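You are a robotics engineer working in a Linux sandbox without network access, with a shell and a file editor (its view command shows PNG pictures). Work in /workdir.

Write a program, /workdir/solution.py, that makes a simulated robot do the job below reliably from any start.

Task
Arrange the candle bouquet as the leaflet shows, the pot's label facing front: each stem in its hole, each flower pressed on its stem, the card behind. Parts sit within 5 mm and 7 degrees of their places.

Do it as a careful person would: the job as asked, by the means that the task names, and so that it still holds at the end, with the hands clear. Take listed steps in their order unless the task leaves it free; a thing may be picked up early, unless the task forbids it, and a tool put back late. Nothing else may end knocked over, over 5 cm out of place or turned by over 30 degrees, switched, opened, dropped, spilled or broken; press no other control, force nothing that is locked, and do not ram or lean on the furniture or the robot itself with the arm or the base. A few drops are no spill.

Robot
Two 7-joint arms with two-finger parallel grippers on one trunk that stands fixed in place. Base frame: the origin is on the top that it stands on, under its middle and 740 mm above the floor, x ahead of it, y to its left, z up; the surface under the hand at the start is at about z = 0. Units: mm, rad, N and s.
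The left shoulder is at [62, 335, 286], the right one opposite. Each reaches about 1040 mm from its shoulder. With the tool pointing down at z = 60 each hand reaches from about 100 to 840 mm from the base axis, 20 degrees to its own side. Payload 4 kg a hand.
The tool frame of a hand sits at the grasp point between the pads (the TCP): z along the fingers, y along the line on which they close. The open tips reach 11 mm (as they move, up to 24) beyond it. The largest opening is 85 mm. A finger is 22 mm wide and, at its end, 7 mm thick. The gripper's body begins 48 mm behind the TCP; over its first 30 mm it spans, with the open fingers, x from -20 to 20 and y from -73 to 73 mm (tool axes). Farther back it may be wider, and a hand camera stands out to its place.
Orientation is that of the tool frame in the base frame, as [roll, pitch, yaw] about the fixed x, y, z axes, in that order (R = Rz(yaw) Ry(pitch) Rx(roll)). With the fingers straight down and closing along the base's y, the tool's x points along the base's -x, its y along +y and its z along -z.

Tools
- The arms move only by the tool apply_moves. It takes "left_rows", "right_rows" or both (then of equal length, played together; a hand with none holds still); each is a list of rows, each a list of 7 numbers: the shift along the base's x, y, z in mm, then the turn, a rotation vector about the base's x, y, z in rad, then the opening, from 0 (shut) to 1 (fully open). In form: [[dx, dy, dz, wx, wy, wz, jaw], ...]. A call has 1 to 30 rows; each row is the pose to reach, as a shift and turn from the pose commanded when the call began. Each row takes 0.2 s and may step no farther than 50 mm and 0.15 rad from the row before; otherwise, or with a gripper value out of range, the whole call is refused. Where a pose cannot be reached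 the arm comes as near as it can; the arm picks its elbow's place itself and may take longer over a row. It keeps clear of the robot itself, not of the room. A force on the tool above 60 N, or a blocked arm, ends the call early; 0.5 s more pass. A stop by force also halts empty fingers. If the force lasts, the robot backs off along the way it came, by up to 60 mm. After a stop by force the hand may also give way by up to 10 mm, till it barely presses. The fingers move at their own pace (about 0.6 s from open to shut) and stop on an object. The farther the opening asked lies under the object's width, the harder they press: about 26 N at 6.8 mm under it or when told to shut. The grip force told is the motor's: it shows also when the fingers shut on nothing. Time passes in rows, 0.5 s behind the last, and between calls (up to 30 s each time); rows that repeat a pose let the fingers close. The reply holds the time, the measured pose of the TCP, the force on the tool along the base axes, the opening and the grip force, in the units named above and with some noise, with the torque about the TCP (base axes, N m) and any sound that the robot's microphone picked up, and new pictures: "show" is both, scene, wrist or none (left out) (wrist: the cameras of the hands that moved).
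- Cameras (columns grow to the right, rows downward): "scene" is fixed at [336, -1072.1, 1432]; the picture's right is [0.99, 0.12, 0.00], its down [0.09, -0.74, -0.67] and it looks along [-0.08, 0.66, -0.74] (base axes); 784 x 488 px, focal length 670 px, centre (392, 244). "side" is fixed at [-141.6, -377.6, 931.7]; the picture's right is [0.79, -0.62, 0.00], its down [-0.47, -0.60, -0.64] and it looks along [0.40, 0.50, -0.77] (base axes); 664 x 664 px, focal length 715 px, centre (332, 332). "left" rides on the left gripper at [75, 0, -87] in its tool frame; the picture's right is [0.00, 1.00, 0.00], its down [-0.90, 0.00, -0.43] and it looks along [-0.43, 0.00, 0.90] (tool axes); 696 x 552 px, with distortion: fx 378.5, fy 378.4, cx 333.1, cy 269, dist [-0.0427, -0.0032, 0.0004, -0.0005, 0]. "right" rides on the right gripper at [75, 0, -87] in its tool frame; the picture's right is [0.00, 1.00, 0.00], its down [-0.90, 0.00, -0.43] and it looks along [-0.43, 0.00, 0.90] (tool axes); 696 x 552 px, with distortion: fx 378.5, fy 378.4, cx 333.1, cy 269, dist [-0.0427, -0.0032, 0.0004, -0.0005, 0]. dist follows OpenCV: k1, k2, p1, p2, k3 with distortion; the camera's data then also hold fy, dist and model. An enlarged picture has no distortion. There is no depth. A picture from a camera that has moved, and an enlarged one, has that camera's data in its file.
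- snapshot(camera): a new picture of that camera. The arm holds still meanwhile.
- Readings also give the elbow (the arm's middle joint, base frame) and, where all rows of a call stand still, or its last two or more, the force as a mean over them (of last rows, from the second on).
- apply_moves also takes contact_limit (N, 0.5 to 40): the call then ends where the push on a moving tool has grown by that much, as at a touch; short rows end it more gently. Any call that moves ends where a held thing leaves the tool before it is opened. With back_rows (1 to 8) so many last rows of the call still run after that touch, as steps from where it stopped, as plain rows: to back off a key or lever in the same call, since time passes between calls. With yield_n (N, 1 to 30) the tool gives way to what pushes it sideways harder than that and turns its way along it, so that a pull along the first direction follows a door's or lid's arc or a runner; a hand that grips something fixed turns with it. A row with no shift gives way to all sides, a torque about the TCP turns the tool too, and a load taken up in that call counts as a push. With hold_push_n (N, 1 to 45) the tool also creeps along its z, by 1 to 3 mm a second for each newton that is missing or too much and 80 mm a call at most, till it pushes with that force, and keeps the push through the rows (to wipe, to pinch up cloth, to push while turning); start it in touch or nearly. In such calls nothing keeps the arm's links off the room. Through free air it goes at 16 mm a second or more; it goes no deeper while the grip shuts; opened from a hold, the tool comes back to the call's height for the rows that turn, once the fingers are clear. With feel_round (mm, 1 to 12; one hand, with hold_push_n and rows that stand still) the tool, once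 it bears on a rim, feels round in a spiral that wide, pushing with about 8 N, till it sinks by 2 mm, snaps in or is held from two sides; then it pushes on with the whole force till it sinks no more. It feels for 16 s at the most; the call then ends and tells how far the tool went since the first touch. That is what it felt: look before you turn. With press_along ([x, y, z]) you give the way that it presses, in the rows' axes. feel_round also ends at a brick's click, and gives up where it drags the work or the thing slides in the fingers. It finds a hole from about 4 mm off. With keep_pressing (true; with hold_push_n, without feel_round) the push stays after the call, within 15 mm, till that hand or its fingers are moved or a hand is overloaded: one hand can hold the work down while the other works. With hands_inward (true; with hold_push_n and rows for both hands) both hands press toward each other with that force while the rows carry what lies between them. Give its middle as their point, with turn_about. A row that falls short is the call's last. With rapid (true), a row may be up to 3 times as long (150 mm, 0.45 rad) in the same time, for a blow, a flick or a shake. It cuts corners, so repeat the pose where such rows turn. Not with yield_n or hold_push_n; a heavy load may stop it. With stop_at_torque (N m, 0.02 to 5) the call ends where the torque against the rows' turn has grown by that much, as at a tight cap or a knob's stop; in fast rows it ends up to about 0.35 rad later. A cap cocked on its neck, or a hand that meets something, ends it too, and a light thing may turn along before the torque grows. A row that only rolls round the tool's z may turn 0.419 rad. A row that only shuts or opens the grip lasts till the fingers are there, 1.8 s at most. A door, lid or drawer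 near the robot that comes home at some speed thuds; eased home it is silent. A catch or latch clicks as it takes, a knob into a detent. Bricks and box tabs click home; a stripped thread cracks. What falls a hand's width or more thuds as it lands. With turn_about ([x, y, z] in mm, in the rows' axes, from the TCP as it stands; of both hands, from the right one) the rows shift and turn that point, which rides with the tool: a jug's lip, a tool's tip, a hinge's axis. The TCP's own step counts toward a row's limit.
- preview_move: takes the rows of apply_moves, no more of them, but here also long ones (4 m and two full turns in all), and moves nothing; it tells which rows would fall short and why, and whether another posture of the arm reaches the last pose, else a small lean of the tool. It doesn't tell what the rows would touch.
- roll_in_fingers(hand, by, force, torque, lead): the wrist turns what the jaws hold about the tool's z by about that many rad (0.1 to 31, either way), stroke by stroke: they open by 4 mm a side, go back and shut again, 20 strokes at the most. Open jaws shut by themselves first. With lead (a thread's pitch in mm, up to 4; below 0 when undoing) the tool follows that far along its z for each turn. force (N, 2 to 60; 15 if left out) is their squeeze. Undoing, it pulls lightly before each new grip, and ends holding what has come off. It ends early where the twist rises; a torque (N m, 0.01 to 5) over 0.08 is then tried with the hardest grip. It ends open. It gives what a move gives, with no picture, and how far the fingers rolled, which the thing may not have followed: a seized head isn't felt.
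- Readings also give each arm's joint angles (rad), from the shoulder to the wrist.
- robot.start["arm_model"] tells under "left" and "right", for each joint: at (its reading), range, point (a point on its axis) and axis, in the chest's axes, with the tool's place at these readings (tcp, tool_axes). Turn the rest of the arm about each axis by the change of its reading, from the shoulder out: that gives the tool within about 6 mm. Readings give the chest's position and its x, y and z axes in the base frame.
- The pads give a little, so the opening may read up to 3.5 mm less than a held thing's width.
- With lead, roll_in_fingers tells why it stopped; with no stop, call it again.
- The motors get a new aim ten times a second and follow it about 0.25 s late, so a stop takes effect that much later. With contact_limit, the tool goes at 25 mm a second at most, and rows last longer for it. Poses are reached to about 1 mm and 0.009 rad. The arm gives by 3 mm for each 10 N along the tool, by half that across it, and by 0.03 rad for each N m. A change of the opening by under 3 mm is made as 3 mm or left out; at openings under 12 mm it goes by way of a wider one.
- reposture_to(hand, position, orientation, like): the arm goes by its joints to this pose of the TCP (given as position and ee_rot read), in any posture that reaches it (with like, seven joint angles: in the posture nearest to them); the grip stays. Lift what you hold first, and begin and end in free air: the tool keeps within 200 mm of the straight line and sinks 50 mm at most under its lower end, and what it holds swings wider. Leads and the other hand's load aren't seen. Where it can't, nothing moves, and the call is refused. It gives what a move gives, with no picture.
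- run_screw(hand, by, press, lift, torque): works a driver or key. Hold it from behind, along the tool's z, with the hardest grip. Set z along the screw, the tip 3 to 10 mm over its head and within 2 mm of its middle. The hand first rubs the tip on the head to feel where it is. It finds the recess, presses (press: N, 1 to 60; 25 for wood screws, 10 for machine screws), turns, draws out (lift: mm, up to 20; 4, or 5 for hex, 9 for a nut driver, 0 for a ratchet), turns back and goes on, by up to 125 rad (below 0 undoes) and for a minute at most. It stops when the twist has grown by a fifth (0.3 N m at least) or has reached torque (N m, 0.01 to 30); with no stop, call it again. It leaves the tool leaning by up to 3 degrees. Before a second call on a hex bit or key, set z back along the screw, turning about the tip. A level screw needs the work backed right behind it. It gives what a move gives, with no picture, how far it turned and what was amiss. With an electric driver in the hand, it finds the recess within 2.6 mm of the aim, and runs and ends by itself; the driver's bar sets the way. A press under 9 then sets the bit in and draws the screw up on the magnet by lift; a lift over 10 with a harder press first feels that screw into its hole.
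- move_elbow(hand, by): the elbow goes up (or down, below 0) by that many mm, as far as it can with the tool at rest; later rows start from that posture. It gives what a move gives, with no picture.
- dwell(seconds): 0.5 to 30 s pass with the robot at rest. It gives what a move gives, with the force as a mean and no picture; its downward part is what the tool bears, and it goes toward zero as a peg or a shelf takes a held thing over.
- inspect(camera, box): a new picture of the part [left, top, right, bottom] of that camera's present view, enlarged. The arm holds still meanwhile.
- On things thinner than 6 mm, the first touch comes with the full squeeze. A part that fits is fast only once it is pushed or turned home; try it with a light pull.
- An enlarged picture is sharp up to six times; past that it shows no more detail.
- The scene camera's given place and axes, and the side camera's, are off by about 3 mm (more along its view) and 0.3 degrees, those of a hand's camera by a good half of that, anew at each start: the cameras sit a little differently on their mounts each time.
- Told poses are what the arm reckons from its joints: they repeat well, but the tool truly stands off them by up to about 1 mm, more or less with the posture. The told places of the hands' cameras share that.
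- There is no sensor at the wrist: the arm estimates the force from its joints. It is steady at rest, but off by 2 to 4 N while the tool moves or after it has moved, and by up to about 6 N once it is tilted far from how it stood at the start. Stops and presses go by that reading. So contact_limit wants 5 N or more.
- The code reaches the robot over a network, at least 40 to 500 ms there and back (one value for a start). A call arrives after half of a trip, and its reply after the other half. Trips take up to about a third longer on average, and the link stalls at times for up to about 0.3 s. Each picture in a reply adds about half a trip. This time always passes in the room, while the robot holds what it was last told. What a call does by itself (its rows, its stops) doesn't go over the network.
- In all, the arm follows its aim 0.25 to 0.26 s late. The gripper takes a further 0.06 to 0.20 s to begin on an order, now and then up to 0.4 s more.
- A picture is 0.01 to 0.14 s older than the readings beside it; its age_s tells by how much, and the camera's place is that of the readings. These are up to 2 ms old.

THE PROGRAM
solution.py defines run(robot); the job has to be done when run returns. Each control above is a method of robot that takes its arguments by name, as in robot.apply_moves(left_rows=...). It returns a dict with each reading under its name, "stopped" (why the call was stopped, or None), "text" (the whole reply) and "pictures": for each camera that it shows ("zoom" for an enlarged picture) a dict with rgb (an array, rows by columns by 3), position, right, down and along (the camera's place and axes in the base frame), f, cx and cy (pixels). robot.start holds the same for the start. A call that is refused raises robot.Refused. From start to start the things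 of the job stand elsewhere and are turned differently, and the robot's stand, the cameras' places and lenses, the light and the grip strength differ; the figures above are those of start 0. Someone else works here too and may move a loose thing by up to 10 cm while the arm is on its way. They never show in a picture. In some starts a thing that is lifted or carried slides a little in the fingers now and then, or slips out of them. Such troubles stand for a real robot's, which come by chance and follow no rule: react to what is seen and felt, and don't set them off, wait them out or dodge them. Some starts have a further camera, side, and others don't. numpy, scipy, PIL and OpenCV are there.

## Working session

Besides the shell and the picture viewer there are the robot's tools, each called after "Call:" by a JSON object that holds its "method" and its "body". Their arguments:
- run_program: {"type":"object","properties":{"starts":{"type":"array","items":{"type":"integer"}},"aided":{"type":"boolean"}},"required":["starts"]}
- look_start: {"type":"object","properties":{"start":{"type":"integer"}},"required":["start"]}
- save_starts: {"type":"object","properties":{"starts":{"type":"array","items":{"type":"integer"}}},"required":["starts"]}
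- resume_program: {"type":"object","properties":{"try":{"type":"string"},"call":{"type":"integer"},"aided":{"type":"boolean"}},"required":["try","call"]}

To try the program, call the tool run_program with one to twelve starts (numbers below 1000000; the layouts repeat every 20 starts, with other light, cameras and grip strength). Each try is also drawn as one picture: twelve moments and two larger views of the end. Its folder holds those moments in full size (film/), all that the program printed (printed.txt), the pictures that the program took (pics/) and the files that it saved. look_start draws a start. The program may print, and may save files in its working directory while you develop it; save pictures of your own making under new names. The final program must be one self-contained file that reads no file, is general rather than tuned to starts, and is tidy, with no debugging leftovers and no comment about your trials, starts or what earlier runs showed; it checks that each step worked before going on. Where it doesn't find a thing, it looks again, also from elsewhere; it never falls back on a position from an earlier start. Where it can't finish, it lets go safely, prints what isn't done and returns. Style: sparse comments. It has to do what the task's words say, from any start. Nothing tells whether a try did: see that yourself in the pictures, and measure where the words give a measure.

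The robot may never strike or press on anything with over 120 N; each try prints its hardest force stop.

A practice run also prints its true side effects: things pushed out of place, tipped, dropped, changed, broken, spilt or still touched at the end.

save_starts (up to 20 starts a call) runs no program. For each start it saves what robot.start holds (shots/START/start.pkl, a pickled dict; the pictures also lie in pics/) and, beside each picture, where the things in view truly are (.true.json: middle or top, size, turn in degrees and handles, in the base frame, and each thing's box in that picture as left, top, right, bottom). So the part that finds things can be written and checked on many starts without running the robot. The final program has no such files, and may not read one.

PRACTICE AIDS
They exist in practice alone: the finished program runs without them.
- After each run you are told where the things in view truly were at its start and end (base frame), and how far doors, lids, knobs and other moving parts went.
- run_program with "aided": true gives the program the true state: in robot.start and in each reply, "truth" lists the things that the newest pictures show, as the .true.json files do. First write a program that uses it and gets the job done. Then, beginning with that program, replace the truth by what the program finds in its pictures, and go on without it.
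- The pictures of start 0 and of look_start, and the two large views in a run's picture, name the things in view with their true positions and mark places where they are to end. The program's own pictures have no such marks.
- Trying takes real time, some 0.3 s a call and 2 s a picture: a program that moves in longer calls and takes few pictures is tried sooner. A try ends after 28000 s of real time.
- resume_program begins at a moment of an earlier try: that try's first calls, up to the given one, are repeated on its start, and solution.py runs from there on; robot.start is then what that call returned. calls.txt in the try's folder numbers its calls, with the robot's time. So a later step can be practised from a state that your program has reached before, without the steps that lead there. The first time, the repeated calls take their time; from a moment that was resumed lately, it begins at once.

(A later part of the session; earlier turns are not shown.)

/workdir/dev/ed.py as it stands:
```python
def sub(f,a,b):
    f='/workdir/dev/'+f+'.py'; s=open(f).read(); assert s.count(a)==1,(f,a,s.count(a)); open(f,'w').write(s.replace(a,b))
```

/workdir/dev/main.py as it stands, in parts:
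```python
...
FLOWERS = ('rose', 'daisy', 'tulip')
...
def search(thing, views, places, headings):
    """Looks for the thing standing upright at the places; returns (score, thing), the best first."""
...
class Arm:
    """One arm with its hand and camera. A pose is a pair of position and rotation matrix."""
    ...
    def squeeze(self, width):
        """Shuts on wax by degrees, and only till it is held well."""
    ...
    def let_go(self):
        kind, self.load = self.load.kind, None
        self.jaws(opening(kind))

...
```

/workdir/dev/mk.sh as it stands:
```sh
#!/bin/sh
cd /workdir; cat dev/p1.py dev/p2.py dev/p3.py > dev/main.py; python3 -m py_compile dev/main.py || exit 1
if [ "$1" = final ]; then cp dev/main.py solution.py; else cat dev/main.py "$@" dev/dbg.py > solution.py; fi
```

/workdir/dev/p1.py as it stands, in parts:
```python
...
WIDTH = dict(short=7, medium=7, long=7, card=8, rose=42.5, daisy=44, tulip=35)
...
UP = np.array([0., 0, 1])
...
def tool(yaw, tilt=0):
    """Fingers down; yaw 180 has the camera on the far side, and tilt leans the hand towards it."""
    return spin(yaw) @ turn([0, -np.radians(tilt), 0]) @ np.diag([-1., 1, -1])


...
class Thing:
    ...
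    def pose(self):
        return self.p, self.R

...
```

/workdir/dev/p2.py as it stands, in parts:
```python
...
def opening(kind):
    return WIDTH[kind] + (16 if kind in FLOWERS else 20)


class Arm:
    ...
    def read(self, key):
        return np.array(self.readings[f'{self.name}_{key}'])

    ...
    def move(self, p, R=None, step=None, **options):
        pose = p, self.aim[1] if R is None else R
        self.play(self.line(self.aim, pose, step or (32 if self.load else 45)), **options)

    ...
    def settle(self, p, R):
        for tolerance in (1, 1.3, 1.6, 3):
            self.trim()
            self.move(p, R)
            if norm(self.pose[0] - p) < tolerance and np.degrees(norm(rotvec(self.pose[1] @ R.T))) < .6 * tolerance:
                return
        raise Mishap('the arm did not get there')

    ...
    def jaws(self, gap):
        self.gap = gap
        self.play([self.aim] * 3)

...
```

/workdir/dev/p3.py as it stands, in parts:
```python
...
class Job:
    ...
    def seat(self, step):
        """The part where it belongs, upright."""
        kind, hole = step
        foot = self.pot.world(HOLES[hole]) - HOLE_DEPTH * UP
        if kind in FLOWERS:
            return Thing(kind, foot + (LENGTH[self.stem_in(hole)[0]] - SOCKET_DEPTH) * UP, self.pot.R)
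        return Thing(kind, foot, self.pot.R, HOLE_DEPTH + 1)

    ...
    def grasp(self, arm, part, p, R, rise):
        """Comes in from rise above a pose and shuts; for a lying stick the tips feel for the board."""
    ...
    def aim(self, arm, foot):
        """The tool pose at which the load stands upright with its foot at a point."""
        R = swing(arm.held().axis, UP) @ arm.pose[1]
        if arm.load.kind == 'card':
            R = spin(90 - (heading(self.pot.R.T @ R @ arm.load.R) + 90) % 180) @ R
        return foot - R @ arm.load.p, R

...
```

Call:
{"method": "resume_program", "body": {"try": "031_start67", "call": 109}}

```text
start 67: the program ran to its end; ended at 274 s after 6 calls; force stops 0; side effects: rose4 is still touched; picture: runs/040_start67/film.png
truly, at the start (base frame, mm): long stem middle [488.0, 170.0, 78.0], turned -90.0 degrees; medium stem middle [389.0, 171.0, 63.0], turned -90.0 degrees; medium stem middle [439.0, 171.0, 63.0], turned -90.0 degrees; short stem middle [290.0, 170.0, 48.0], turned -90.0 degrees; short stem middle [240.0, 170.0, 48.0], turned -90.0 degrees; short stem middle [340.0, 170.0, 48.0], turned -90.0 degrees; card pick middle [367.0, 279.0, 98.0], turned -90.0 degrees; wax rose middle [365.0, -320.0, 49.0], turned -90.0 degrees; wax tulip middle [460.0, -320.0, 51.0], turned -90.0 degrees; wax tulip middle [270.0, -225.0, 51.0], turned -90.0 degrees; wax daisy middle [270.0, -320.0, 45.0], turned -90.0 degrees; wax rose middle [460.0, -225.0, 49.0], turned -90.0 degrees; wax daisy middle [365.0, -225.0, 45.0], turned -90.0 degrees; flower pot middle [365.0, -20.0, 44.0], turned -90.0 degrees; bouquet leaflet middle [635.0, -20.0, 133.0], turned -90.0 degrees; pale work board middle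 [365.0, -20.0, 19.0], turned -90.0 degrees
truly, at the end (base frame, mm): long stem middle [488.0, 170.0, 78.0], turned -90.0 degrees; medium stem middle [389.0, 171.0, 63.0], turned -90.0 degrees; medium stem middle [439.0, 171.0, 63.0], turned -90.0 degrees; short stem middle [309.0, -20.0, 73.0], turned -93.0 degrees; short stem middle [337.0, -68.0, 73.0], turned -89.0 degrees; short stem middle [337.0, 29.0, 73.0], turned -89.0 degrees; card pick middle [368.0, 279.0, 98.0], turned -90.0 degrees; wax rose middle [365.0, -320.0, 49.0], turned -90.0 degrees; wax tulip middle [460.0, -320.0, 51.0], turned -90.0 degrees; wax tulip middle [270.0, -225.0, 51.0], turned -90.0 degrees; wax daisy middle [270.0, -320.0, 45.0], turned -90.0 degrees; wax rose middle [460.0, -225.0, 49.0], turned -90.0 degrees; wax daisy middle [365.0, -225.0, 45.0], turned -90.0 degrees; flower pot middle [365.0, -20.0, 44.0], turned -90.0 degrees; pale work board middle [365.0, -20.0, 19.0], turned -90.0 degrees; bouquet leaflet middle [635.0, -20.0, 133.0], turned -90.0 degrees
34.46 264.1 40.0 15.9 []
34.46 265.3 40.0 14.7 []
34.46 266.5 40.0 15.7 []
34.46 271.1 40.0 15.2 []
46 272.8 46.4 0.1 []
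38.5 274.2 40.4 3.8 []
```

```bash
cd /workdir; cat > solution.py <<'E'
import numpy as np
def run(robot):
    def go(dz, g, n=2):
        return robot.apply_moves(right_rows=[[0,0,dz,0,0,0,g/85]]*n)
    for g in (40.5, 39.5, 38.5, 37.2):
        r = go(0, g, 3); f0 = r['right_ft_force'][2]; z0 = r['right_position'][2]
        print('cmd', g, 'gap', r['right_finger_gap'], 'grip', r['right_grip_force'], end=' | ')
        gone = 0
        for i in range(8):
            r = go(-1.5, g); gone += 1.5
            print('%.1f:%.1f' % (z0 - r['right_position'][2], r['right_ft_force'][2] - f0), end=' ')
            if r['right_ft_force'][2] - f0 > 24 or z0 - r['right_position'][2] > 6: break
        print('| gap', r['right_finger_gap'], r['right_grip_force'])
        go(0, 48, 3); go(gone, 48); go(0, 44.5)
E
```

```text
(no output)
```

Call:
{"method": "resume_program", "body": {"try": "031_start67", "call": 109}}

```text
start 67: the program ran to its end; ended at 310 s after 43 calls; force stops 0; side effects: none; picture: runs/041_start67/film.png
truly, at the start (base frame, mm): long stem middle [488.0, 170.0, 78.0], turned -90.0 degrees; medium stem middle [389.0, 171.0, 63.0], turned -90.0 degrees; medium stem middle [439.0, 171.0, 63.0], turned -90.0 degrees; short stem middle [290.0, 170.0, 48.0], turned -90.0 degrees; short stem middle [240.0, 170.0, 48.0], turned -90.0 degrees; short stem middle [340.0, 170.0, 48.0], turned -90.0 degrees; card pick middle [367.0, 279.0, 98.0], turned -90.0 degrees; wax rose middle [365.0, -320.0, 49.0], turned -90.0 degrees; wax tulip middle [460.0, -320.0, 51.0], turned -90.0 degrees; wax tulip middle [270.0, -225.0, 51.0], turned -90.0 degrees; wax daisy middle [270.0, -320.0, 45.0], turned -90.0 degrees; wax rose middle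 [460.0, -225.0, 49.0], turned -90.0 degrees; wax daisy middle [365.0, -225.0, 45.0], turned -90.0 degrees; flower pot middle [365.0, -20.0, 44.0], turned -90.0 degrees; bouquet leaflet middle [635.0, -20.0, 133.0], turned -90.0 degrees; pale work board middle [365.0, -20.0, 19.0], turned -90.0 degrees
truly, at the end (base frame, mm): long stem middle [488.0, 170.0, 78.0], turned -90.0 degrees; medium stem middle [390.0, 170.0, 63.0], turned -90.0 degrees; medium stem middle [439.0, 171.0, 63.0], turned -90.0 degrees; short stem middle [309.0, -20.0, 73.0], turned -93.0 degrees; short stem middle [337.0, -68.0, 73.0], turned -89.0 degrees; short stem middle [337.0, 29.0, 73.0], turned -89.0 degrees; card pick middle [370.0, 279.0, 97.0], turned -91.0 degrees; wax rose middle [365.0, -320.0, 49.0], turned -90.0 degrees; wax tulip middle [460.0, -320.0, 51.0], turned -90.0 degrees; wax tulip middle [270.0, -225.0, 51.0], turned -90.0 degrees; wax daisy middle [270.0, -320.0, 45.0], turned -90.0 degrees; wax rose middle [460.0, -225.0, 49.0], turned -100.0 degrees; wax daisy middle [365.0, -225.0, 45.0], turned -90.0 degrees; flower pot middle [365.0, -20.0, 44.0], turned -90.0 degrees; pale work board middle [365.0, -20.0, 19.0], turned -90.0 degrees; bouquet leaflet middle [635.0, -20.0, 133.0], turned -90.0 degrees
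cmd 40.5 gap 42.4 grip 3.7 | 0.0:2.5 1.2:3.3 2.5:2.3 4.4:2.2 5.7:1.7 7.5:1.7 | gap 42.0 3.0
cmd 39.5 gap 42.0 grip 4.4 | 0.0:4.1 1.0:4.9 2.9:4.6 3.8:4.5 6.0:4.7 7.5:3.7 | gap 41.2 3.3
cmd 38.5 gap 41.2 grip 4.8 | 0.0:2.4 0.0:6.6 0.7:7.5 2.2:8.3 3.9:9.0 5.8:8.4 6.5:8.2 | gap 40.8 5.7
cmd 37.2 gap 40.8 grip 9.5 | 0.0:2.4 0.0:6.8 0.0:9.0 0.9:11.9 1.8:11.7 3.7:12.1 5.0:12.3 6.7:12.0 | gap 40.4 9.3
```

```bash
cd /workdir; cat > dev/sweep.py <<'E'


def run(robot):
    job = Job(robot); T = robot.start['truth']
    out = open('sweep.txt', 'w')
    for kind, h in (('rose', 11.5), ('tulip', 10), ('daisy', 12)):
        c = np.array(max((x['centre'] for x in T if kind in x['name']), key=lambda c: abs(c[1])), float)
        arm = job.arms[0 if c[1] > 0 else 1]
        arm.gap = opening(kind)
        arm.move(np.array([*arm.pose[0][:2], 250.]))
        arm.move(np.array([c[0], c[1], 160.]), tool(180))
        arm.settle(c + (h + 40) * UP, tool(180))
        arm.move(c + h * UP, step=10)
        seq, g0 = [], None
        for u in np.arange(3, 14, .75):
            arm.jaws(WIDTH[kind] + 3); arm.jaws(WIDTH[kind] - u)
            g, f = float(arm.read('finger_gap')), float(arm.read('grip_force'))
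            g0 = g0 or g
            seq.append(f'{u:.2f}/{g:.1f}/{f:.1f}')
            if g0 - g > (2.2 if kind == 'rose' else 2.9 if kind == 'daisy' else 1.7): break
        arm.jaws(opening(kind)); arm.move(c + 150 * UP)
        print(kind, arm.name, ' '.join(seq), file=out, flush=True)
E
cat dev/p1.py dev/p2.py dev/p3.py dev/sweep.py > solution.py; python3 -m py_compile solution.py
```

```text
(no output)
```

Call:
{"method": "run_program", "body": {"starts": [67,54,50,31,63,59,30,51], "aided": true}}

```text
start 67: the program ran to its end; ended at 112 s after 71 calls; force stops 0; side effects: none; picture: runs/042_start67/film.png
truly, at the start (base frame, mm): long stem middle [488.0, 170.0, 78.0], turned -90.0 degrees; medium stem middle [389.0, 171.0, 63.0], turned -90.0 degrees; medium stem middle [439.0, 171.0, 63.0], turned -90.0 degrees; short stem middle [290.0, 170.0, 48.0], turned -90.0 degrees; short stem middle [240.0, 170.0, 48.0], turned -90.0 degrees; short stem middle [340.0, 170.0, 48.0], turned -90.0 degrees; card pick middle [367.0, 279.0, 98.0], turned -90.0 degrees; wax rose middle [365.0, -320.0, 49.0], turned -90.0 degrees; wax tulip middle [460.0, -320.0, 51.0], turned -90.0 degrees; wax tulip middle [270.0, -225.0, 51.0], turned -90.0 degrees; wax daisy middle [270.0, -320.0, 45.0], turned -90.0 degrees; wax rose middle [460.0, -225.0, 49.0], turned -90.0 degrees; wax daisy middle [365.0, -225.0, 45.0], turned -90.0 degrees; flower pot middle [365.0, -20.0, 44.0], turned -90.0 degrees; bouquet leaflet middle [635.0, -20.0, 133.0], turned -90.0 degrees; pale work board middle [365.0, -20.0, 19.0], turned -90.0 degrees
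truly, at the end (base frame, mm): long stem middle [488.0, 170.0, 78.0], turned -90.0 degrees; medium stem middle [390.0, 170.0, 63.0], turned -90.0 degrees; medium stem middle [440.0, 170.0, 63.0], turned -90.0 degrees; short stem middle [290.0, 170.0, 48.0], turned -90.0 degrees; short stem middle [240.0, 170.0, 48.0], turned -90.0 degrees; short stem middle [340.0, 170.0, 48.0], turned -90.0 degrees; card pick middle [370.0, 278.0, 97.0], turned -91.0 degrees; wax rose middle [365.0, -320.0, 49.0], turned -90.0 degrees; wax tulip middle [460.0, -320.0, 51.0], turned -90.0 degrees; wax tulip middle [270.0, -225.0, 51.0], turned -90.0 degrees; wax daisy middle [270.0, -320.0, 45.0], turned -88.0 degrees; wax rose middle [460.0, -225.0, 49.0], turned -90.0 degrees; wax daisy middle [365.0, -225.0, 45.0], turned -90.0 degrees; flower pot middle [365.0, -20.0, 44.0], turned -90.0 degrees; pale work board middle [365.0, -20.0, 19.0], turned -90.0 degrees

start 54: the program crashed; ended at 145 s after 79 calls; force stops 0; side effects: none; picture: runs/042_start54/film.png
truly, at the start (base frame, mm): long stem middle [438.0, 120.0, 78.0], turned -90.0 degrees; medium stem middle [339.0, 121.0, 63.0], turned -90.0 degrees; medium stem middle [389.0, 121.0, 63.0], turned -90.0 degrees; short stem middle [240.0, 120.0, 48.0], turned -90.0 degrees; short stem middle [190.0, 120.0, 48.0], turned -90.0 degrees; short stem middle [290.0, 120.0, 48.0], turned -90.0 degrees; card pick middle [317.0, 228.0, 98.0], turned -90.0 degrees; wax rose middle [315.0, -370.0, 49.0], turned -90.0 degrees; wax tulip middle [410.0, -370.0, 51.0], turned -90.0 degrees; wax tulip middle [220.0, -275.0, 51.0], turned -90.0 degrees; wax daisy middle [220.0, -370.0, 45.0], turned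 -90.0 degrees; wax rose middle [410.0, -275.0, 49.0], turned -90.0 degrees; wax daisy middle [315.0, -275.0, 45.0], turned -90.0 degrees; bouquet leaflet middle [585.0, -70.0, 133.0], turned -90.0 degrees; flower pot middle [315.0, -70.0, 44.0], turned -90.0 degrees; pale work board middle [315.0, -70.0, 19.0], turned -90.0 degrees
truly, at the end (base frame, mm): long stem middle [438.0, 120.0, 78.0], turned -90.0 degrees; medium stem middle [340.0, 120.0, 63.0], turned -90.0 degrees; medium stem middle [390.0, 120.0, 63.0], turned -90.0 degrees; short stem middle [240.0, 120.0, 48.0], turned -90.0 degrees; short stem middle [190.0, 120.0, 48.0], turned -90.0 degrees; short stem middle [290.0, 120.0, 48.0], turned -90.0 degrees; card pick middle [321.0, 228.0, 97.0], turned -91.0 degrees; wax rose middle [317.0, -370.0, 49.0], turned -90.0 degrees; wax tulip middle [410.0, -370.0, 51.0], turned -90.0 degrees; wax tulip middle [220.0, -275.0, 51.0], turned -90.0 degrees; wax daisy middle [220.0, -370.0, 45.0], turned -90.0 degrees; wax rose middle [410.0, -275.0, 49.0], turned -90.0 degrees; wax daisy middle [315.0, -275.0, 45.0], turned -90.0 degrees; bouquet leaflet middle [585.0, -70.0, 133.0], turned -90.0 degrees; flower pot middle [315.0, -70.0, 44.0], turned -90.0 degrees; pale work board middle [315.0, -70.0, 19.0], turned -90.0 degrees
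Traceback (most recent call last):
  File "solution.py", line 1528, in run
    arm.settle(c + (h + 40) * UP, tool(180))
    ~~~~~~~~~~^^^^^^^^^^^^^^^^^^^^^^^^^^^^^^
  File "solution.py", line 719, in settle
    raise Mishap('the arm did not get there')
<run_path>.Mishap: the arm did not get there

start 50: the program crashed; ended at 91 s after 59 calls; force stops 0; side effects: none; picture: runs/042_start50/film.png
truly, at the start (base frame, mm): long stem middle [438.0, 120.0, 78.0], turned -90.0 degrees; medium stem middle [339.0, 121.0, 63.0], turned -90.0 degrees; medium stem middle [389.0, 121.0, 63.0], turned -90.0 degrees; short stem middle [240.0, 120.0, 48.0], turned -90.0 degrees; short stem middle [190.0, 120.0, 48.0], turned -90.0 degrees; short stem middle [290.0, 120.0, 48.0], turned -90.0 degrees; card pick middle [317.0, 228.0, 98.0], turned -90.0 degrees; wax rose middle [315.0, -370.0, 49.0], turned -90.0 degrees; wax tulip middle [410.0, -370.0, 51.0], turned -90.0 degrees; wax tulip middle [220.0, -275.0, 51.0], turned -90.0 degrees; wax daisy middle [220.0, -370.0, 45.0], turned -90.0 degrees; wax rose middle [410.0, -275.0, 49.0], turned -90.0 degrees; wax daisy middle [315.0, -275.0, 45.0], turned -90.0 degrees; bouquet leaflet middle [585.0, -70.0, 133.0], turned -90.0 degrees; flower pot middle [315.0, -70.0, 44.0], turned -90.0 degrees; pale work board middle [315.0, -70.0, 19.0], turned -90.0 degrees
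truly, at the end (base frame, mm): long stem middle [438.0, 120.0, 78.0], turned -90.0 degrees; medium stem middle [339.0, 121.0, 63.0], turned -90.0 degrees; medium stem middle [390.0, 120.0, 63.0], turned -90.0 degrees; short stem middle [240.0, 120.0, 48.0], turned -90.0 degrees; short stem middle [190.0, 120.0, 48.0], turned -90.0 degrees; short stem middle [290.0, 120.0, 48.0], turned -90.0 degrees; card pick middle [319.0, 229.0, 97.0], turned -91.0 degrees; wax rose middle [315.0, -370.0, 49.0], turned -90.0 degrees; wax tulip middle [410.0, -370.0, 51.0], turned -90.0 degrees; wax tulip middle [220.0, -275.0, 51.0], turned -90.0 degrees; wax daisy middle [220.0, -370.0, 45.0], turned -90.0 degrees; wax rose middle [410.0, -275.0, 49.0], turned -90.0 degrees; wax daisy middle [315.0, -275.0, 45.0], turned -90.0 degrees; flower pot middle [315.0, -70.0, 44.0], turned -90.0 degrees; pale work board middle [315.0, -70.0, 19.0], turned -90.0 degrees; bouquet leaflet middle [585.0, -70.0, 133.0], turned -90.0 degrees
Traceback (most recent call last):
  File "solution.py", line 1528, in run
    arm.settle(c + (h + 40) * UP, tool(180))
    ~~~~~~~~~~^^^^^^^^^^^^^^^^^^^^^^^^^^^^^^
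  File "solution.py", line 719, in settle
    raise Mishap('the arm did not get there')
<run_path>.Mishap: the arm did not get there

start 31: the program ran to its end; ended at 88 s after 57 calls; force stops 0; side effects: none; picture: runs/042_start31/film.png
truly, at the start (base frame, mm): long stem middle [488.0, 170.0, 78.0], turned -90.0 degrees; medium stem middle [389.0, 171.0, 63.0], turned -90.0 degrees; medium stem middle [439.0, 171.0, 63.0], turned -90.0 degrees; short stem middle [290.0, 170.0, 48.0], turned -90.0 degrees; short stem middle [240.0, 170.0, 48.0], turned -90.0 degrees; short stem middle [340.0, 170.0, 48.0], turned -90.0 degrees; card pick middle [367.0, 278.0, 98.0], turned -90.0 degrees; wax rose middle [365.0, -320.0, 49.0], turned -90.0 degrees; wax tulip middle [460.0, -320.0, 51.0], turned -90.0 degrees; wax tulip middle [270.0, -225.0, 51.0], turned -90.0 degrees; wax daisy middle [270.0, -320.0, 45.0], turned -90.0 degrees; wax rose middle [460.0, -225.0, 49.0], turned -90.0 degrees; wax daisy middle [365.0, -225.0, 45.0], turned -90.0 degrees; flower pot middle [365.0, -20.0, 44.0], turned -90.0 degrees; pale work board middle [365.0, -20.0, 19.0], turned -90.0 degrees; bouquet leaflet middle [635.0, -20.0, 133.0], turned -90.0 degrees
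truly, at the end (base frame, mm): long stem middle [488.0, 170.0, 78.0], turned -90.0 degrees; medium stem middle [389.0, 171.0, 63.0], turned -90.0 degrees; medium stem middle [439.0, 171.0, 63.0], turned -90.0 degrees; short stem middle [290.0, 170.0, 48.0], turned -90.0 degrees; short stem middle [240.0, 170.0, 48.0], turned -90.0 degrees; short stem middle [340.0, 170.0, 48.0], turned -90.0 degrees; card pick middle [369.0, 279.0, 97.0], turned -91.0 degrees; wax rose middle [365.0, -320.0, 49.0], turned -90.0 degrees; wax tulip middle [460.0, -320.0, 51.0], turned -90.0 degrees; wax tulip middle [270.0, -225.0, 51.0], turned -90.0 degrees; wax daisy middle [270.0, -318.0, 45.0], turned -89.0 degrees; wax rose middle [460.0, -225.0, 49.0], turned -90.0 degrees; wax daisy middle [365.0, -225.0, 45.0], turned -90.0 degrees; flower pot middle [365.0, -20.0, 44.0], turned -90.0 degrees; pale work board middle [365.0, -20.0, 19.0], turned -90.0 degrees

start 63: the program crashed; ended at 114 s after 79 calls; force stops 0; side effects: none; picture: runs/042_start63/film.png
truly, at the start (base frame, mm): long stem middle [438.0, 170.0, 78.0], turned -90.0 degrees; medium stem middle [339.0, 171.0, 63.0], turned -90.0 degrees; medium stem middle [389.0, 171.0, 63.0], turned -90.0 degrees; short stem middle [240.0, 170.0, 48.0], turned -90.0 degrees; short stem middle [190.0, 170.0, 48.0], turned -90.0 degrees; short stem middle [290.0, 170.0, 48.0], turned -90.0 degrees; card pick middle [317.0, 278.0, 98.0], turned -90.0 degrees; wax rose middle [315.0, -320.0, 49.0], turned -90.0 degrees; wax tulip middle [410.0, -320.0, 51.0], turned -90.0 degrees; wax tulip middle [220.0, -225.0, 51.0], turned -90.0 degrees; wax daisy middle [220.0, -320.0, 45.0], turned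 -90.0 degrees; wax rose middle [410.0, -225.0, 49.0], turned -90.0 degrees; wax daisy middle [315.0, -225.0, 45.0], turned -90.0 degrees; bouquet leaflet middle [592.0, -15.0, 133.0], turned -90.0 degrees; flower pot middle [315.0, -20.0, 44.0], turned -90.0 degrees; pale work board middle [315.0, -20.0, 19.0], turned -90.0 degrees
truly, at the end (base frame, mm): long stem middle [438.0, 170.0, 78.0], turned -90.0 degrees; medium stem middle [340.0, 170.0, 63.0], turned -90.0 degrees; medium stem middle [390.0, 170.0, 63.0], turned -90.0 degrees; short stem middle [240.0, 170.0, 48.0], turned -90.0 degrees; short stem middle [190.0, 170.0, 48.0], turned -90.0 degrees; short stem middle [290.0, 170.0, 48.0], turned -90.0 degrees; card pick middle [320.0, 278.0, 97.0], turned -91.0 degrees; wax rose middle [315.0, -320.0, 49.0], turned -90.0 degrees; wax tulip middle [410.0, -320.0, 51.0], turned -90.0 degrees; wax tulip middle [220.0, -225.0, 51.0], turned -90.0 degrees; wax daisy middle [220.0, -320.0, 45.0], turned -90.0 degrees; wax rose middle [410.0, -225.0, 49.0], turned -90.0 degrees; wax daisy middle [315.0, -225.0, 45.0], turned -90.0 degrees; flower pot middle [315.0, -20.0, 44.0], turned -90.0 degrees; pale work board middle [315.0, -20.0, 19.0], turned -90.0 degrees; bouquet leaflet middle [592.0, -15.0, 133.0], turned -90.0 degrees
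Traceback (most recent call last):
  File "solution.py", line 1528, in run
    arm.settle(c + (h + 40) * UP, tool(180))
    ~~~~~~~~~~^^^^^^^^^^^^^^^^^^^^^^^^^^^^^^
  File "solution.py", line 719, in settle
    raise Mishap('the arm did not get there')
<run_path>.Mishap: the arm did not get there

start 59: the program crashed; ended at 112 s after 65 calls; force stops 0; side effects: none; picture: runs/042_start59/film.png
truly, at the start (base frame, mm): long stem middle [438.0, 120.0, 78.0], turned -90.0 degrees; medium stem middle [339.0, 121.0, 63.0], turned -90.0 degrees; medium stem middle [389.0, 121.0, 63.0], turned -90.0 degrees; short stem middle [240.0, 120.0, 48.0], turned -90.0 degrees; short stem middle [190.0, 120.0, 48.0], turned -90.0 degrees; short stem middle [290.0, 120.0, 48.0], turned -90.0 degrees; card pick middle [317.0, 228.0, 98.0], turned -90.0 degrees; wax rose middle [315.0, -370.0, 49.0], turned -90.0 degrees; wax tulip middle [410.0, -370.0, 51.0], turned -90.0 degrees; wax tulip middle [220.0, -275.0, 51.0], turned -90.0 degrees; wax daisy middle [220.0, -370.0, 45.0], turned -90.0 degrees; wax rose middle [410.0, -275.0, 49.0], turned -90.0 degrees; wax daisy middle [315.0, -275.0, 45.0], turned -90.0 degrees; flower pot middle [315.0, -70.0, 44.0], turned -90.0 degrees; bouquet leaflet middle [585.0, -70.0, 133.0], turned -90.0 degrees; pale work board middle [315.0, -70.0, 19.0], turned -90.0 degrees
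truly, at the end (base frame, mm): long stem middle [438.0, 120.0, 78.0], turned -90.0 degrees; medium stem middle [340.0, 120.0, 63.0], turned -90.0 degrees; medium stem middle [390.0, 120.0, 63.0], turned -90.0 degrees; short stem middle [240.0, 120.0, 48.0], turned -90.0 degrees; short stem middle [190.0, 120.0, 48.0], turned -90.0 degrees; short stem middle [290.0, 120.0, 48.0], turned -90.0 degrees; card pick middle [320.0, 228.0, 97.0], turned -91.0 degrees; wax rose middle [315.0, -370.0, 49.0], turned -90.0 degrees; wax tulip middle [410.0, -370.0, 51.0], turned -90.0 degrees; wax tulip middle [220.0, -275.0, 51.0], turned -90.0 degrees; wax daisy middle [220.0, -370.0, 45.0], turned -90.0 degrees; wax rose middle [410.0, -275.0, 49.0], turned -90.0 degrees; wax daisy middle [315.0, -275.0, 45.0], turned -90.0 degrees; flower pot middle [315.0, -70.0, 44.0], turned -90.0 degrees; pale work board middle [315.0, -70.0, 19.0], turned -90.0 degrees; bouquet leaflet middle [585.0, -70.0, 133.0], turned -90.0 degrees
Traceback (most recent call last):
  File "solution.py", line 1528, in run
    arm.settle(c + (h + 40) * UP, tool(180))
    ~~~~~~~~~~^^^^^^^^^^^^^^^^^^^^^^^^^^^^^^
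  File "solution.py", line 719, in settle
    raise Mishap('the arm did not get there')
<run_path>.Mishap: the arm did not get there

start 30: the program crashed; ended at 118 s after 79 calls; force stops 0; side effects: none; picture: runs/042_start30/film.png
truly, at the start (base frame, mm): long stem middle [438.0, 120.0, 78.0], turned -90.0 degrees; medium stem middle [339.0, 121.0, 63.0], turned -90.0 degrees; medium stem middle [389.0, 121.0, 63.0], turned -90.0 degrees; short stem middle [240.0, 120.0, 48.0], turned -90.0 degrees; short stem middle [190.0, 120.0, 48.0], turned -90.0 degrees; short stem middle [290.0, 120.0, 48.0], turned -90.0 degrees; card pick middle [317.0, 229.0, 98.0], turned -90.0 degrees; wax rose middle [315.0, -370.0, 49.0], turned -90.0 degrees; wax tulip middle [410.0, -370.0, 51.0], turned -90.0 degrees; wax tulip middle [220.0, -275.0, 51.0], turned -90.0 degrees; wax daisy middle [220.0, -370.0, 45.0], turned -90.0 degrees; wax rose middle [410.0, -275.0, 49.0], turned -90.0 degrees; wax daisy middle [315.0, -275.0, 45.0], turned -90.0 degrees; bouquet leaflet middle [585.0, -70.0, 133.0], turned -90.0 degrees; flower pot middle [315.0, -70.0, 44.0], turned -90.0 degrees; pale work board middle [315.0, -70.0, 19.0], turned -90.0 degrees
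truly, at the end (base frame, mm): long stem middle [438.0, 120.0, 78.0], turned -90.0 degrees; medium stem middle [340.0, 120.0, 63.0], turned -90.0 degrees; medium stem middle [390.0, 120.0, 63.0], turned -90.0 degrees; short stem middle [240.0, 120.0, 48.0], turned -90.0 degrees; short stem middle [190.0, 120.0, 48.0], turned -90.0 degrees; short stem middle [290.0, 120.0, 48.0], turned -90.0 degrees; card pick middle [320.0, 228.0, 97.0], turned -91.0 degrees; wax rose middle [315.0, -370.0, 49.0], turned -90.0 degrees; wax tulip middle [410.0, -370.0, 51.0], turned -90.0 degrees; wax tulip middle [220.0, -275.0, 51.0], turned -90.0 degrees; wax daisy middle [220.0, -370.0, 45.0], turned -90.0 degrees; wax rose middle [410.0, -275.0, 49.0], turned -90.0 degrees; wax daisy middle [315.0, -275.0, 45.0], turned -90.0 degrees; flower pot middle [315.0, -70.0, 44.0], turned -90.0 degrees; bouquet leaflet middle [585.0, -70.0, 133.0], turned -90.0 degrees; pale work board middle [315.0, -70.0, 19.0], turned -90.0 degrees
Traceback (most recent call last):
  File "solution.py", line 1528, in run
    arm.settle(c + (h + 40) * UP, tool(180))
    ~~~~~~~~~~^^^^^^^^^^^^^^^^^^^^^^^^^^^^^^
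  File "solution.py", line 719, in settle
    raise Mishap('the arm did not get there')
<run_path>.Mishap: the arm did not get there

start 51: the program ran to its end; ended at 138 s after 91 calls; force stops 0; side effects: none; picture: runs/042_start51/film.png
truly, at the start (base frame, mm): long stem middle [488.0, 170.0, 78.0], turned -90.0 degrees; medium stem middle [389.0, 171.0, 63.0], turned -90.0 degrees; medium stem middle [439.0, 171.0, 63.0], turned -90.0 degrees; short stem middle [290.0, 170.0, 48.0], turned -90.0 degrees; short stem middle [240.0, 170.0, 48.0], turned -90.0 degrees; short stem middle [340.0, 170.0, 48.0], turned -90.0 degrees; card pick middle [367.0, 279.0, 98.0], turned -90.0 degrees; wax rose middle [365.0, -320.0, 49.0], turned -90.0 degrees; wax tulip middle [460.0, -320.0, 51.0], turned -90.0 degrees; wax tulip middle [270.0, -225.0, 51.0], turned -90.0 degrees; wax daisy middle [270.0, -320.0, 45.0], turned -90.0 degrees; wax rose middle [460.0, -225.0, 49.0], turned -90.0 degrees; wax daisy middle [365.0, -225.0, 45.0], turned -90.0 degrees; flower pot middle [365.0, -20.0, 44.0], turned -90.0 degrees; bouquet leaflet middle [635.0, -20.0, 133.0], turned -90.0 degrees; pale work board middle [365.0, -20.0, 19.0], turned -90.0 degrees
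truly, at the end (base frame, mm): long stem middle [488.0, 170.0, 78.0], turned -90.0 degrees; medium stem middle [390.0, 170.0, 63.0], turned -90.0 degrees; medium stem middle [440.0, 170.0, 63.0], turned -90.0 degrees; short stem middle [290.0, 170.0, 48.0], turned -90.0 degrees; short stem middle [240.0, 170.0, 48.0], turned -90.0 degrees; short stem middle [340.0, 170.0, 48.0], turned -90.0 degrees; card pick middle [371.0, 279.0, 97.0], turned -91.0 degrees; wax rose middle [365.0, -320.0, 49.0], turned -90.0 degrees; wax tulip middle [460.0, -320.0, 51.0], turned -90.0 degrees; wax tulip middle [270.0, -225.0, 51.0], turned -90.0 degrees; wax daisy middle [270.0, -322.0, 45.0], turned -86.0 degrees; wax rose middle [460.0, -225.0, 49.0], turned -90.0 degrees; wax daisy middle [365.0, -225.0, 45.0], turned -90.0 degrees; flower pot middle [365.0, -20.0, 44.0], turned -90.0 degrees; bouquet leaflet middle [635.0, -20.0, 133.0], turned -90.0 degrees; pale work board middle [365.0, -20.0, 19.0], turned -90.0 degrees
```

```bash
cd /workdir; for d in runs/042_*; do echo $d; cat $d/sweep.txt; done
```

```text
runs/042_start30
rose right 3.00/42.5/5.0 3.75/42.5/4.9 4.50/42.5/6.8 5.25/41.9/9.3 6.00/41.9/12.9 6.75/41.9/12.6 7.50/41.9/15.3 8.25/41.9/15.6 9.00/41.9/17.9 9.75/41.9/20.1 10.50/41.9/20.7 11.25/41.9/22.9 12.00/41.9/25.0 12.75/41.9/25.7 13.50/41.9/25.7
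tulip right 3.00/34.4/4.1 3.75/34.4/7.2 4.50/34.4/6.9 5.25/34.4/9.3 6.00/34.4/10.6 6.75/34.4/12.1 7.50/34.4/15.1 8.25/34.4/15.3 9.00/34.4/18.0 9.75/34.4/20.3 10.50/34.1/25.6 11.25/34.4/23.6 12.00/34.1/25.7 12.75/34.1/25.6 13.50/34.1/26.3
runs/042_start31
rose right 3.00/42.0/6.7 3.75/42.0/9.9 4.50/42.0/13.9 5.25/42.0/17.6 6.00/41.6/18.2 6.75/40.8/18.6 7.50/40.4/19.7 8.25/39.6/20.7
tulip right 3.00/34.5/5.6 3.75/34.5/12.2 4.50/34.5/14.6 5.25/34.5/18.2 6.00/33.5/20.7 6.75/33.5/20.9 7.50/32.8/23.2
daisy right 3.00/43.9/10.6 3.75/43.9/12.1 4.50/43.6/17.5 5.25/38.4/0.1
runs/042_start50
rose right 3.00/42.4/7.5 3.75/42.0/13.6 4.50/42.0/15.1 5.25/42.0/21.5 6.00/42.0/23.1 6.75/42.0/26.5 7.50/41.6/30.2 8.25/40.8/25.3 9.00/40.4/33.2 9.75/39.6/35.4
tulip right 3.00/34.4/9.5 3.75/34.4/11.3 4.50/34.4/16.1 5.25/34.4/18.1 6.00/34.4/23.5 6.75/34.0/24.1 7.50/33.6/24.4 8.25/33.2/25.6 9.00/33.2/32.0 9.75/32.0/36.0
runs/042_start51
rose right 3.00/42.4/5.0 3.75/42.1/6.9 4.50/42.1/8.3 5.25/42.1/10.3 6.00/42.1/13.0 6.75/42.1/15.8 7.50/42.1/16.3 8.25/42.1/18.3 9.00/41.6/20.2 9.75/40.3/23.5 10.50/40.3/21.3 11.25/40.3/20.9 12.00/39.5/24.3
tulip right 3.00/34.8/5.3 3.75/34.8/7.4 4.50/34.8/9.6 5.25/34.8/10.8 6.00/34.8/12.5 6.75/34.3/15.6 7.50/34.3/15.3 8.25/34.3/18.3 9.00/34.3/21.1 9.75/34.3/20.8 10.50/34.3/21.4 11.25/34.1/23.5 12.00/34.1/23.7 12.75/33.3/25.5 13.50/33.3/25.8
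daisy right 3.00/40.0/1.5 3.75/40.3/0.1 4.50/39.3/0.5 5.25/39.5/0.6 6.00/38.7/0.7 6.75/38.0/0.5 7.50/37.7/1.6 8.25/36.4/1.4
runs/042_start54
rose right 3.00/42.5/4.9 3.75/42.5/6.2 4.50/42.5/7.0 5.25/42.5/9.5 6.00/42.2/12.4 6.75/42.2/14.4 7.50/42.2/14.2 8.25/42.2/17.0 9.00/42.2/18.6 9.75/42.2/20.2 10.50/41.1/22.8 11.25/41.4/20.4 12.00/41.1/22.4 12.75/41.1/24.2 13.50/40.7/24.1
tulip right 3.00/34.4/3.9 3.75/34.4/6.7 4.50/34.4/7.0 5.25/34.4/9.3 6.00/34.4/12.2 6.75/34.4/14.1 7.50/34.4/15.1 8.25/34.4/17.1 9.00/34.4/19.8 9.75/34.4/19.9 10.50/34.4/19.2 11.25/34.4/22.4 12.00/34.4/25.2 12.75/34.4/24.8 13.50/34.4/24.7
runs/042_start59
rose right 3.00/42.5/6.3 3.75/42.5/5.8 4.50/42.1/8.8 5.25/42.1/11.5 6.00/42.1/15.1 6.75/42.1/15.9 7.50/42.1/18.5 8.25/42.1/19.0 9.00/41.7/19.5 9.75/41.3/25.0 10.50/40.6/26.4 11.25/39.8/28.3
tulip right 3.00/34.3/6.2 3.75/34.3/6.5 4.50/34.3/8.1 5.25/34.3/11.8 6.00/34.3/15.8 6.75/34.3/15.4 7.50/33.9/17.8 8.25/33.1/16.8 9.00/32.8/18.1 9.75/32.8/18.7 10.50/32.0/18.5
runs/042_start63
rose right 3.00/42.5/4.8 3.75/42.5/6.0 4.50/42.5/8.0 5.25/42.2/10.5 6.00/42.2/12.5 6.75/42.2/12.8 7.50/42.2/12.6 8.25/42.2/16.7 9.00/42.2/21.1 9.75/42.2/17.8 10.50/42.2/21.3 11.25/42.2/19.9 12.00/42.2/21.8 12.75/42.2/21.4 13.50/42.2/21.4
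tulip right 3.00/34.4/3.5 3.75/34.4/6.0 4.50/34.4/8.3 5.25/34.4/10.2 6.00/34.4/10.5 6.75/34.4/13.0 7.50/34.4/12.6 8.25/34.4/16.9 9.00/34.4/21.5 9.75/34.4/21.3 10.50/34.4/17.8 11.25/34.4/18.8 12.00/34.4/21.9 12.75/34.4/22.0 13.50/34.4/21.6
runs/042_start67
rose right 3.00/42.4/4.7 3.75/42.0/8.8 4.50/42.0/9.8 5.25/42.0/12.2 6.00/42.0/15.1 6.75/42.0/15.0 7.50/41.6/19.2 8.25/40.4/15.4 9.00/40.4/20.2 9.75/40.0/23.3
tulip right 3.00/34.4/4.2 3.75/34.4/8.9 4.50/34.4/9.7 5.25/34.4/12.4 6.00/34.4/14.8 6.75/34.4/15.9 7.50/34.0/21.5 8.25/33.2/23.0 9.00/32.8/24.1 9.75/32.8/24.2 10.50/32.4/24.5
daisy right 3.00/41.6/1.2 3.75/40.4/0.0 4.50/39.2/0.1 5.25/39.2/0.0 6.00/38.4/0.0
```

```bash
cd /workdir; ls runs/042_start51/film; tail -22 runs/042_start51/calls.txt | head -30 | tr '\n' ';'; python3 - <<'E'
from PIL import Image
import glob
a=sorted(glob.glob('runs/042_start51/film/*.png'))
im=[Image.open(x) for x in a[9:11]]
w,h=im[0].size
o=Image.new('RGB',(2*w,h))
for i,x in enumerate(im): o.paste(x,(i*w,0))
o.save('dev/m.png'); print(o.size)
E
```

```text
00_0s.png
01_12s.png
02_23s.png
03_35s.png
04_47s.png
05_58s.png
06_75s.png
07_87s.png
08_99s.png
09_112s.png
10_126s.png
11_138s.png
70 104.0 s apply_moves;71 105.7 s apply_moves;72 107.1 s apply_moves;73 111.6 s apply_moves;74 113.0 s apply_moves;75 114.6 s apply_moves;76 116.0 s apply_moves;77 117.4 s apply_moves;78 118.8 s apply_moves;79 120.2 s apply_moves;80 121.6 s apply_moves;81 123.0 s apply_moves;82 124.4 s apply_moves;83 125.8 s apply_moves;84 127.2 s apply_moves;85 129.4 s apply_moves;86 130.8 s apply_moves;87 132.4 s apply_moves;88 134.0 s apply_moves;89 135.4 s apply_moves;90 137.0 s apply_moves;91 138.2 s apply_moves;(1280, 400)
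```

View /workdir/dev/m.png

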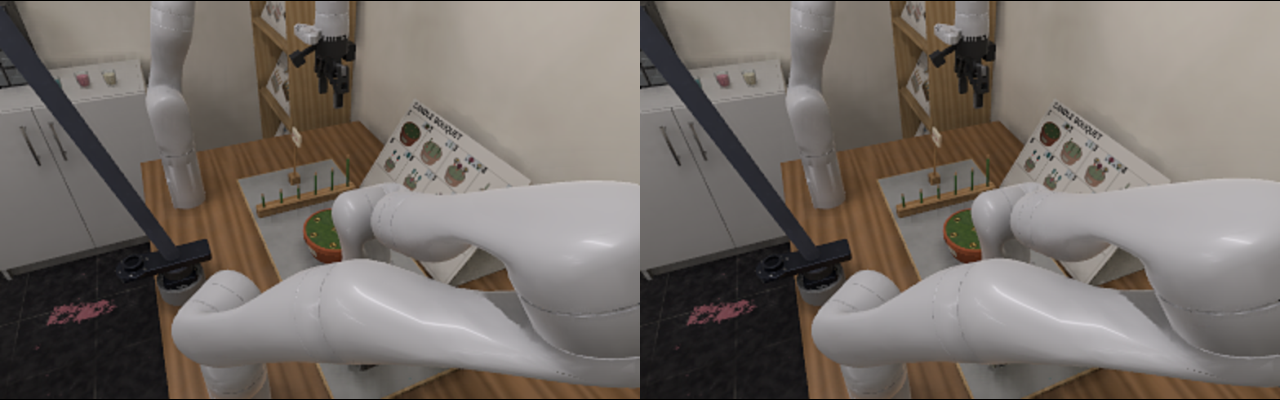

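```bash
cd /workdir; sed -n 1,45p dev/p1.py; cat dev/ed.py; cp dev/p2.py dev/p2_d.py; cp dev/p3.py dev/p3_d.py; cp dev/p1.py dev/p1_d.py
```

```text
"""Arranges the candle bouquet. Lengths are in mm, forces in N."""
from collections import Counter
from functools import lru_cache
from itertools import product
from typing import NamedTuple

import cv2
import numpy as np
from scipy.spatial import ConvexHull
from scipy.spatial.transform import Rotation

# The leaflet's steps. Hole 0 is at the back, 1 to 5 follow anticlockwise, 6 is the middle.
STEPS = [('short', 3), ('short', 2), ('short', 4), ('rose', 3), ('daisy', 2), ('daisy', 4),
         ('medium', 1), ('medium', 5), ('tulip', 1), ('tulip', 5), ('long', 6), ('rose', 6),
         ('card', 0)]
HOLES = np.array([[56 * np.cos(a), 56 * np.sin(a), 0] for a in np.arange(6) * np.pi / 3] + [[0, 0, 0]])
STEMS = ('short', 'medium', 'long')
FLOWERS = ('rose', 'daisy', 'tulip')
LENGTH = dict(short=70, medium=100, long=130, card=169, rose=49, daisy=42, tulip=54)
WIDTH = dict(short=7, medium=7, long=7, card=8, rose=42.5, daisy=44, tulip=35)
POT_HEIGHT, HOLE_DEPTH, SOCKET_DEPTH, RACK_DEPTH, PEG_HEIGHT = 61, 35, 11, 26, 12

CAMERA = np.array([75., 0, -87])
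UPPER_ARM, FOREARM, WRIST = 420.8, 314.4, 309.5
UP = np.array([0., 0, 1])
ORIGIN = np.zeros(3), np.eye(3)
MATCH = .45  # of an outline with its picture, for a part to count as seen
ATTEMPTS = 10  # at one step
AWKWARD = 20  # the cost of a grip that has to be changed on the way

# Hue, its tolerance, least and most saturation, least brightness against the grey board.
TINTS = dict(green=(-121, 20, .25, 1.3, -2.6), moss=(-112, 18, .35, 1.2, -2.2),
             teal=(177, 22, .35, 2., -2.6), pink=(20, 24, .3, 1.6, -2.6),
             yellow=(-77, 12, .7, 2., -1.6), brass=(-80, 16, .25, 1.1, -1.1),
             wood=(-54, 15, .28, .9, -2.2), clay=(-33, 13, .45, 1.1, -1.8),
             cream=(-68, 28, .1, .3, -.9), white=(-60, 180, 0, .14, -.6),
             paper=(-60, 400, 0, .3, -1.5))


class Mishap(Exception):
    """A step went wrong and can be tried again."""


def norm(v):
    return np.linalg.norm(v, axis=-1)
def sub(f,a,b):
    f='/workdir/dev/'+f+'.py'; s=open(f).read(); assert s.count(a)==1,(f,a,s.count(a)); open(f,'w').write(s.replace(a,b))
```

```bash
cd /workdir/dev; python3 - <<'E'
from ed import sub
sub('p1', "ATTEMPTS = 10  # at one step\n", "GENTLE, FIRM = 12, 18  # grips on wax\nATTEMPTS = 10  # at one step\n")
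sub('p2', '''    def squeeze(self, width):
        """Shuts on wax by degrees, and only till it is held well."""
        gap = width - 4
        for _ in range(8):
            if self.gap - gap < 3.2:  # the fingers make no smaller change
                self.jaws(self.gap + 3.2)
            self.jaws(gap)
            if self.read('grip_force') > 16:
                return
            gap -= (21 - self.read('grip_force')) / 5
''', '''    def squeeze(self, width, force):
        """Shuts on wax by degrees, till it is held with that force or begins to give way."""
        gap, undented = width - 4, 0
        for _ in range(8):
            if self.gap - gap < 3.2:  # the fingers make no smaller change
                self.jaws(self.gap + 3.2)
            self.jaws(gap)
            grip, width = self.read('grip_force'), self.read('finger_gap')
            undented = undented or width * (grip > 3)
            if grip > force or (grip > 9 and width < undented - 1):
                return
            gap -= min((force + 3 - grip) / 4, 1.3 if grip > 9 else 3)
''')
sub('p3', "def grasp(self, arm, part, p, R, rise):", "def grasp(self, arm, part, p, R, rise, force=GENTLE):")
sub('p3', "arm.squeeze(WIDTH[kind])", "arm.squeeze(WIDTH[kind], force)")
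sub('p3', '''        """Pushes a flower down its stem till it snaps on."""
        p, R = self.aim(arm, self.seat(step).p)
        for depth in (-4, 3, 5, 7, 9, 11):
            if 'snap' in arm.heard or arm.read('ft_force')[2] > 28:
                break
            arm.move(p - depth * UP, R, step=2)
''', '''        """Pushes a flower down its stem till it snaps on, with a firmer grip if the gentle one slides."""
        p, R = self.aim(arm, self.seat(step).p)
        for again in (False, True):
            if again and 'snap' not in arm.heard:
                arm.let_go()
                self.grasp(arm, self.seat(step), p, R, 0, FIRM)
            for depth in (-4, 3, 5, 7, 9, 11)[again:]:
                if 'snap' not in arm.heard and arm.read('ft_force')[2] < 28:
                    arm.move(p - depth * UP, R, step=2)
''')
E
cat > weak.py <<'E'


# ======== practice only: a grip too weak to press with ========
_grasp = Job.grasp
def _grasp2(self, arm, part, p, R, rise, force=None):
    if force is None and part.kind in FLOWERS:
        sq = Arm.squeeze
        Arm.squeeze = lambda s, w, f: [s.jaws(w - 3.6)]
        try: return _grasp(self, arm, part, p, R, rise)
        finally: Arm.squeeze = sq
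    return _grasp(self, arm, part, p, R, rise, force or GENTLE)
Job.grasp = _grasp2
E
cd ..; dev/mk.sh; cat dev/scan.py; python3 - <<'E'
import re,glob
for d in sorted(glob.glob('runs/02[3-9]_*')+glob.glob('runs/03[01]_*')):
    try: L=open(d+'/log.txt').read().split('\n')
    except: continue
    on=False; out=[]
    for l in L:
        if ' press ' in l: on=True; m=0; n=0; continue
        if on:
            k=re.search(r"F \[\s*\S+\s+\S+\s+(\S+?)\s*\]",l)
            if k:
                if 'snap' in l: out.append('%d/%.0f'%(n,max(m,float(k.group(1))))); on=False
                m=max(m,float(k.group(1))); n+=1
    if out: print(d[5:],' '.join(out),end=' | ')
E
```

```text
import sys,re,collections
sys.path.insert(0,'dev')
from rec import *
for d in sys.argv[1:]:
    L=open(d+'/log.txt').read().split('\n'); cur=None; hov=collections.Counter(); notes=[]; fmax=0
    for l in L:
        m=re.match(r"\s*([\d.]+) do \[(.*)\]",l)
        if m: cur=m[2]
        if ' hover [' in l: hov[cur]+=1
        if 'MISHAP' in l: notes.append(l.strip()[:60])
        if 'out of reach' in l: notes.append('reach@'+l.split()[0])
        m=re.search(r'F \[([^\]]*)\]',l)
        if m: fmax=max(fmax,np.linalg.norm(np.array(m[1].split(),float)))
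    notes+=[f'{k}x{v}' for k,v in hov.items() if v>1]
    F=list(fits(d)); worst=collections.defaultdict(float); low=collections.defaultdict(lambda:1)
    for tag,f,_ in F:
        if tag in('take','check_load','check_placed','track_pot','review'):
            t=thing(f['out']); low[tag]=min(low[tag],f['match'])
            if f['truth'] and t.kind!='pot':
                e=M.norm(t.middle-f['truth']['centre']); 
                if e>3.2: notes.append(f"{tag}:{t.kind}:pic{f['views'][-1]['n']}:{e:.1f}")
            if tag=='check_load':
                a=thing(f['thing']); s,g=M.norm(t.middle-a.middle),M.angle(t.axis,a.axis)
                if s>3.5 or g>4: notes.append(f'slid {t.kind} {s:.0f}mm {g:.0f}d')
    R=[f for tag,f,_ in F if tag=='review'][-8:]; lean=''
    if len(R)==8 and R[0]['truth']:
        P=np.array(R[0]['truth']['centre'])[:2]
        lean=' '.join('%.1f'%M.norm(np.array(f['truth']['centre'])[:2]-P-M.HOLES[h][:2]) for f,h in zip(R[1:],(3,2,4,1,5,6,0)))
    elif len(R)==8: lean='~'+' '.join('%.1f'%M.norm((thing(f['out']).middle-thing(f['thing']).middle)[:2]) for f in R[1:])
    print(d[5:],'lean',lean,'F%.0f'%fmax,'low',' '.join('%.2f'%v for v in low.values()),notes)
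023_start40 2/10 1/6 1/7 3/10 2/10 1/5 | 023_start41 2/10 2/8 1/6 2/8 2/6 | 023_start42 2/10 2/5 2/12 2/9 2/8 1/6 | 023_start43 1/8 2/11 1/7 2/9 2/14 3/15 | 024_start44 1/5 2/10 2/11 2/11 2/10 3/12 | 024_start45 1/12 2/9 2/12 2/12 2/10 1/6 | 024_start46 2/14 1/9 1/11 2/10 1/7 2/8 | 024_start47 2/10 3/10 2/8 2/5 2/8 2/6 | 024_start48 2/12 1/8 2/8 2/7 2/10 1/5 | 024_start49 1/12 2/11 1/10 1/9 1/10 2/11 | 026_start50 2/11 1/4 1/5 3/11 3/14 1/4 | 026_start51 2/12 2/9 1/8 1/4 1/6 2/8 | 026_start52 1/6 2/8 1/5 2/6 2/9 1/7 | 026_start53 1/10 2/9 1/10 1/6 2/9 2/8 | 027_start30 1/10 1/8 1/10 1/8 2/12 1/9 | 027_start31 1/7 1/6 4/13 | 027_start32 2/12 1/10 1/9 2/12 2/11 2/9 | 028_start30 1/8 1/8 2/14 2/10 2/12 1/6 | 028_start31 1/7 1/6 3/14 3/12 1/6 2/8 | 028_start32 1/9 1/7 1/8 2/10 2/11 2/10 | 029_start54 2/12 2/10 1/8 1/7 2/12 2/13 | 029_start55 1/8 2/9 1/8 2/10 2/9 1/8 | 029_start56 1/7 2/7 1/7 2/9 2/9 2/6 | 029_start59 2/14 1/10 2/15 2/10 1/8 2/13 | 030_start61 2/10 2/13 1/6 2/8 2/10 2/10 | 030_start62 2/8 2/7 2/5 3/7 4/11 3/8 | 030_start63 1/5 1/7 2/12 3/13 1/7 1/6 | 030_start64 1/6 1/3 2/6 1/5 2/11 1/8 | 030_start65 1/6 2/7 2/8 2/5 3/11 1/3 | 031_start67 1/9 2/9 2/8 2/9 2/11 3/11 | 031_start68 2/13 1/8 2/11 2/12 2/10 | 031_start69 1/10 2/14 1/7 1/7 2/11 2/10 | 031_start70 2/10 2/10 1/6 | 031_start71 1/5 1/6 2/8 2/6 2/9 3/14 | 
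```

```bash
cd /workdir; dev/mk.sh dev/weak.py
```

```text
(no output)
```

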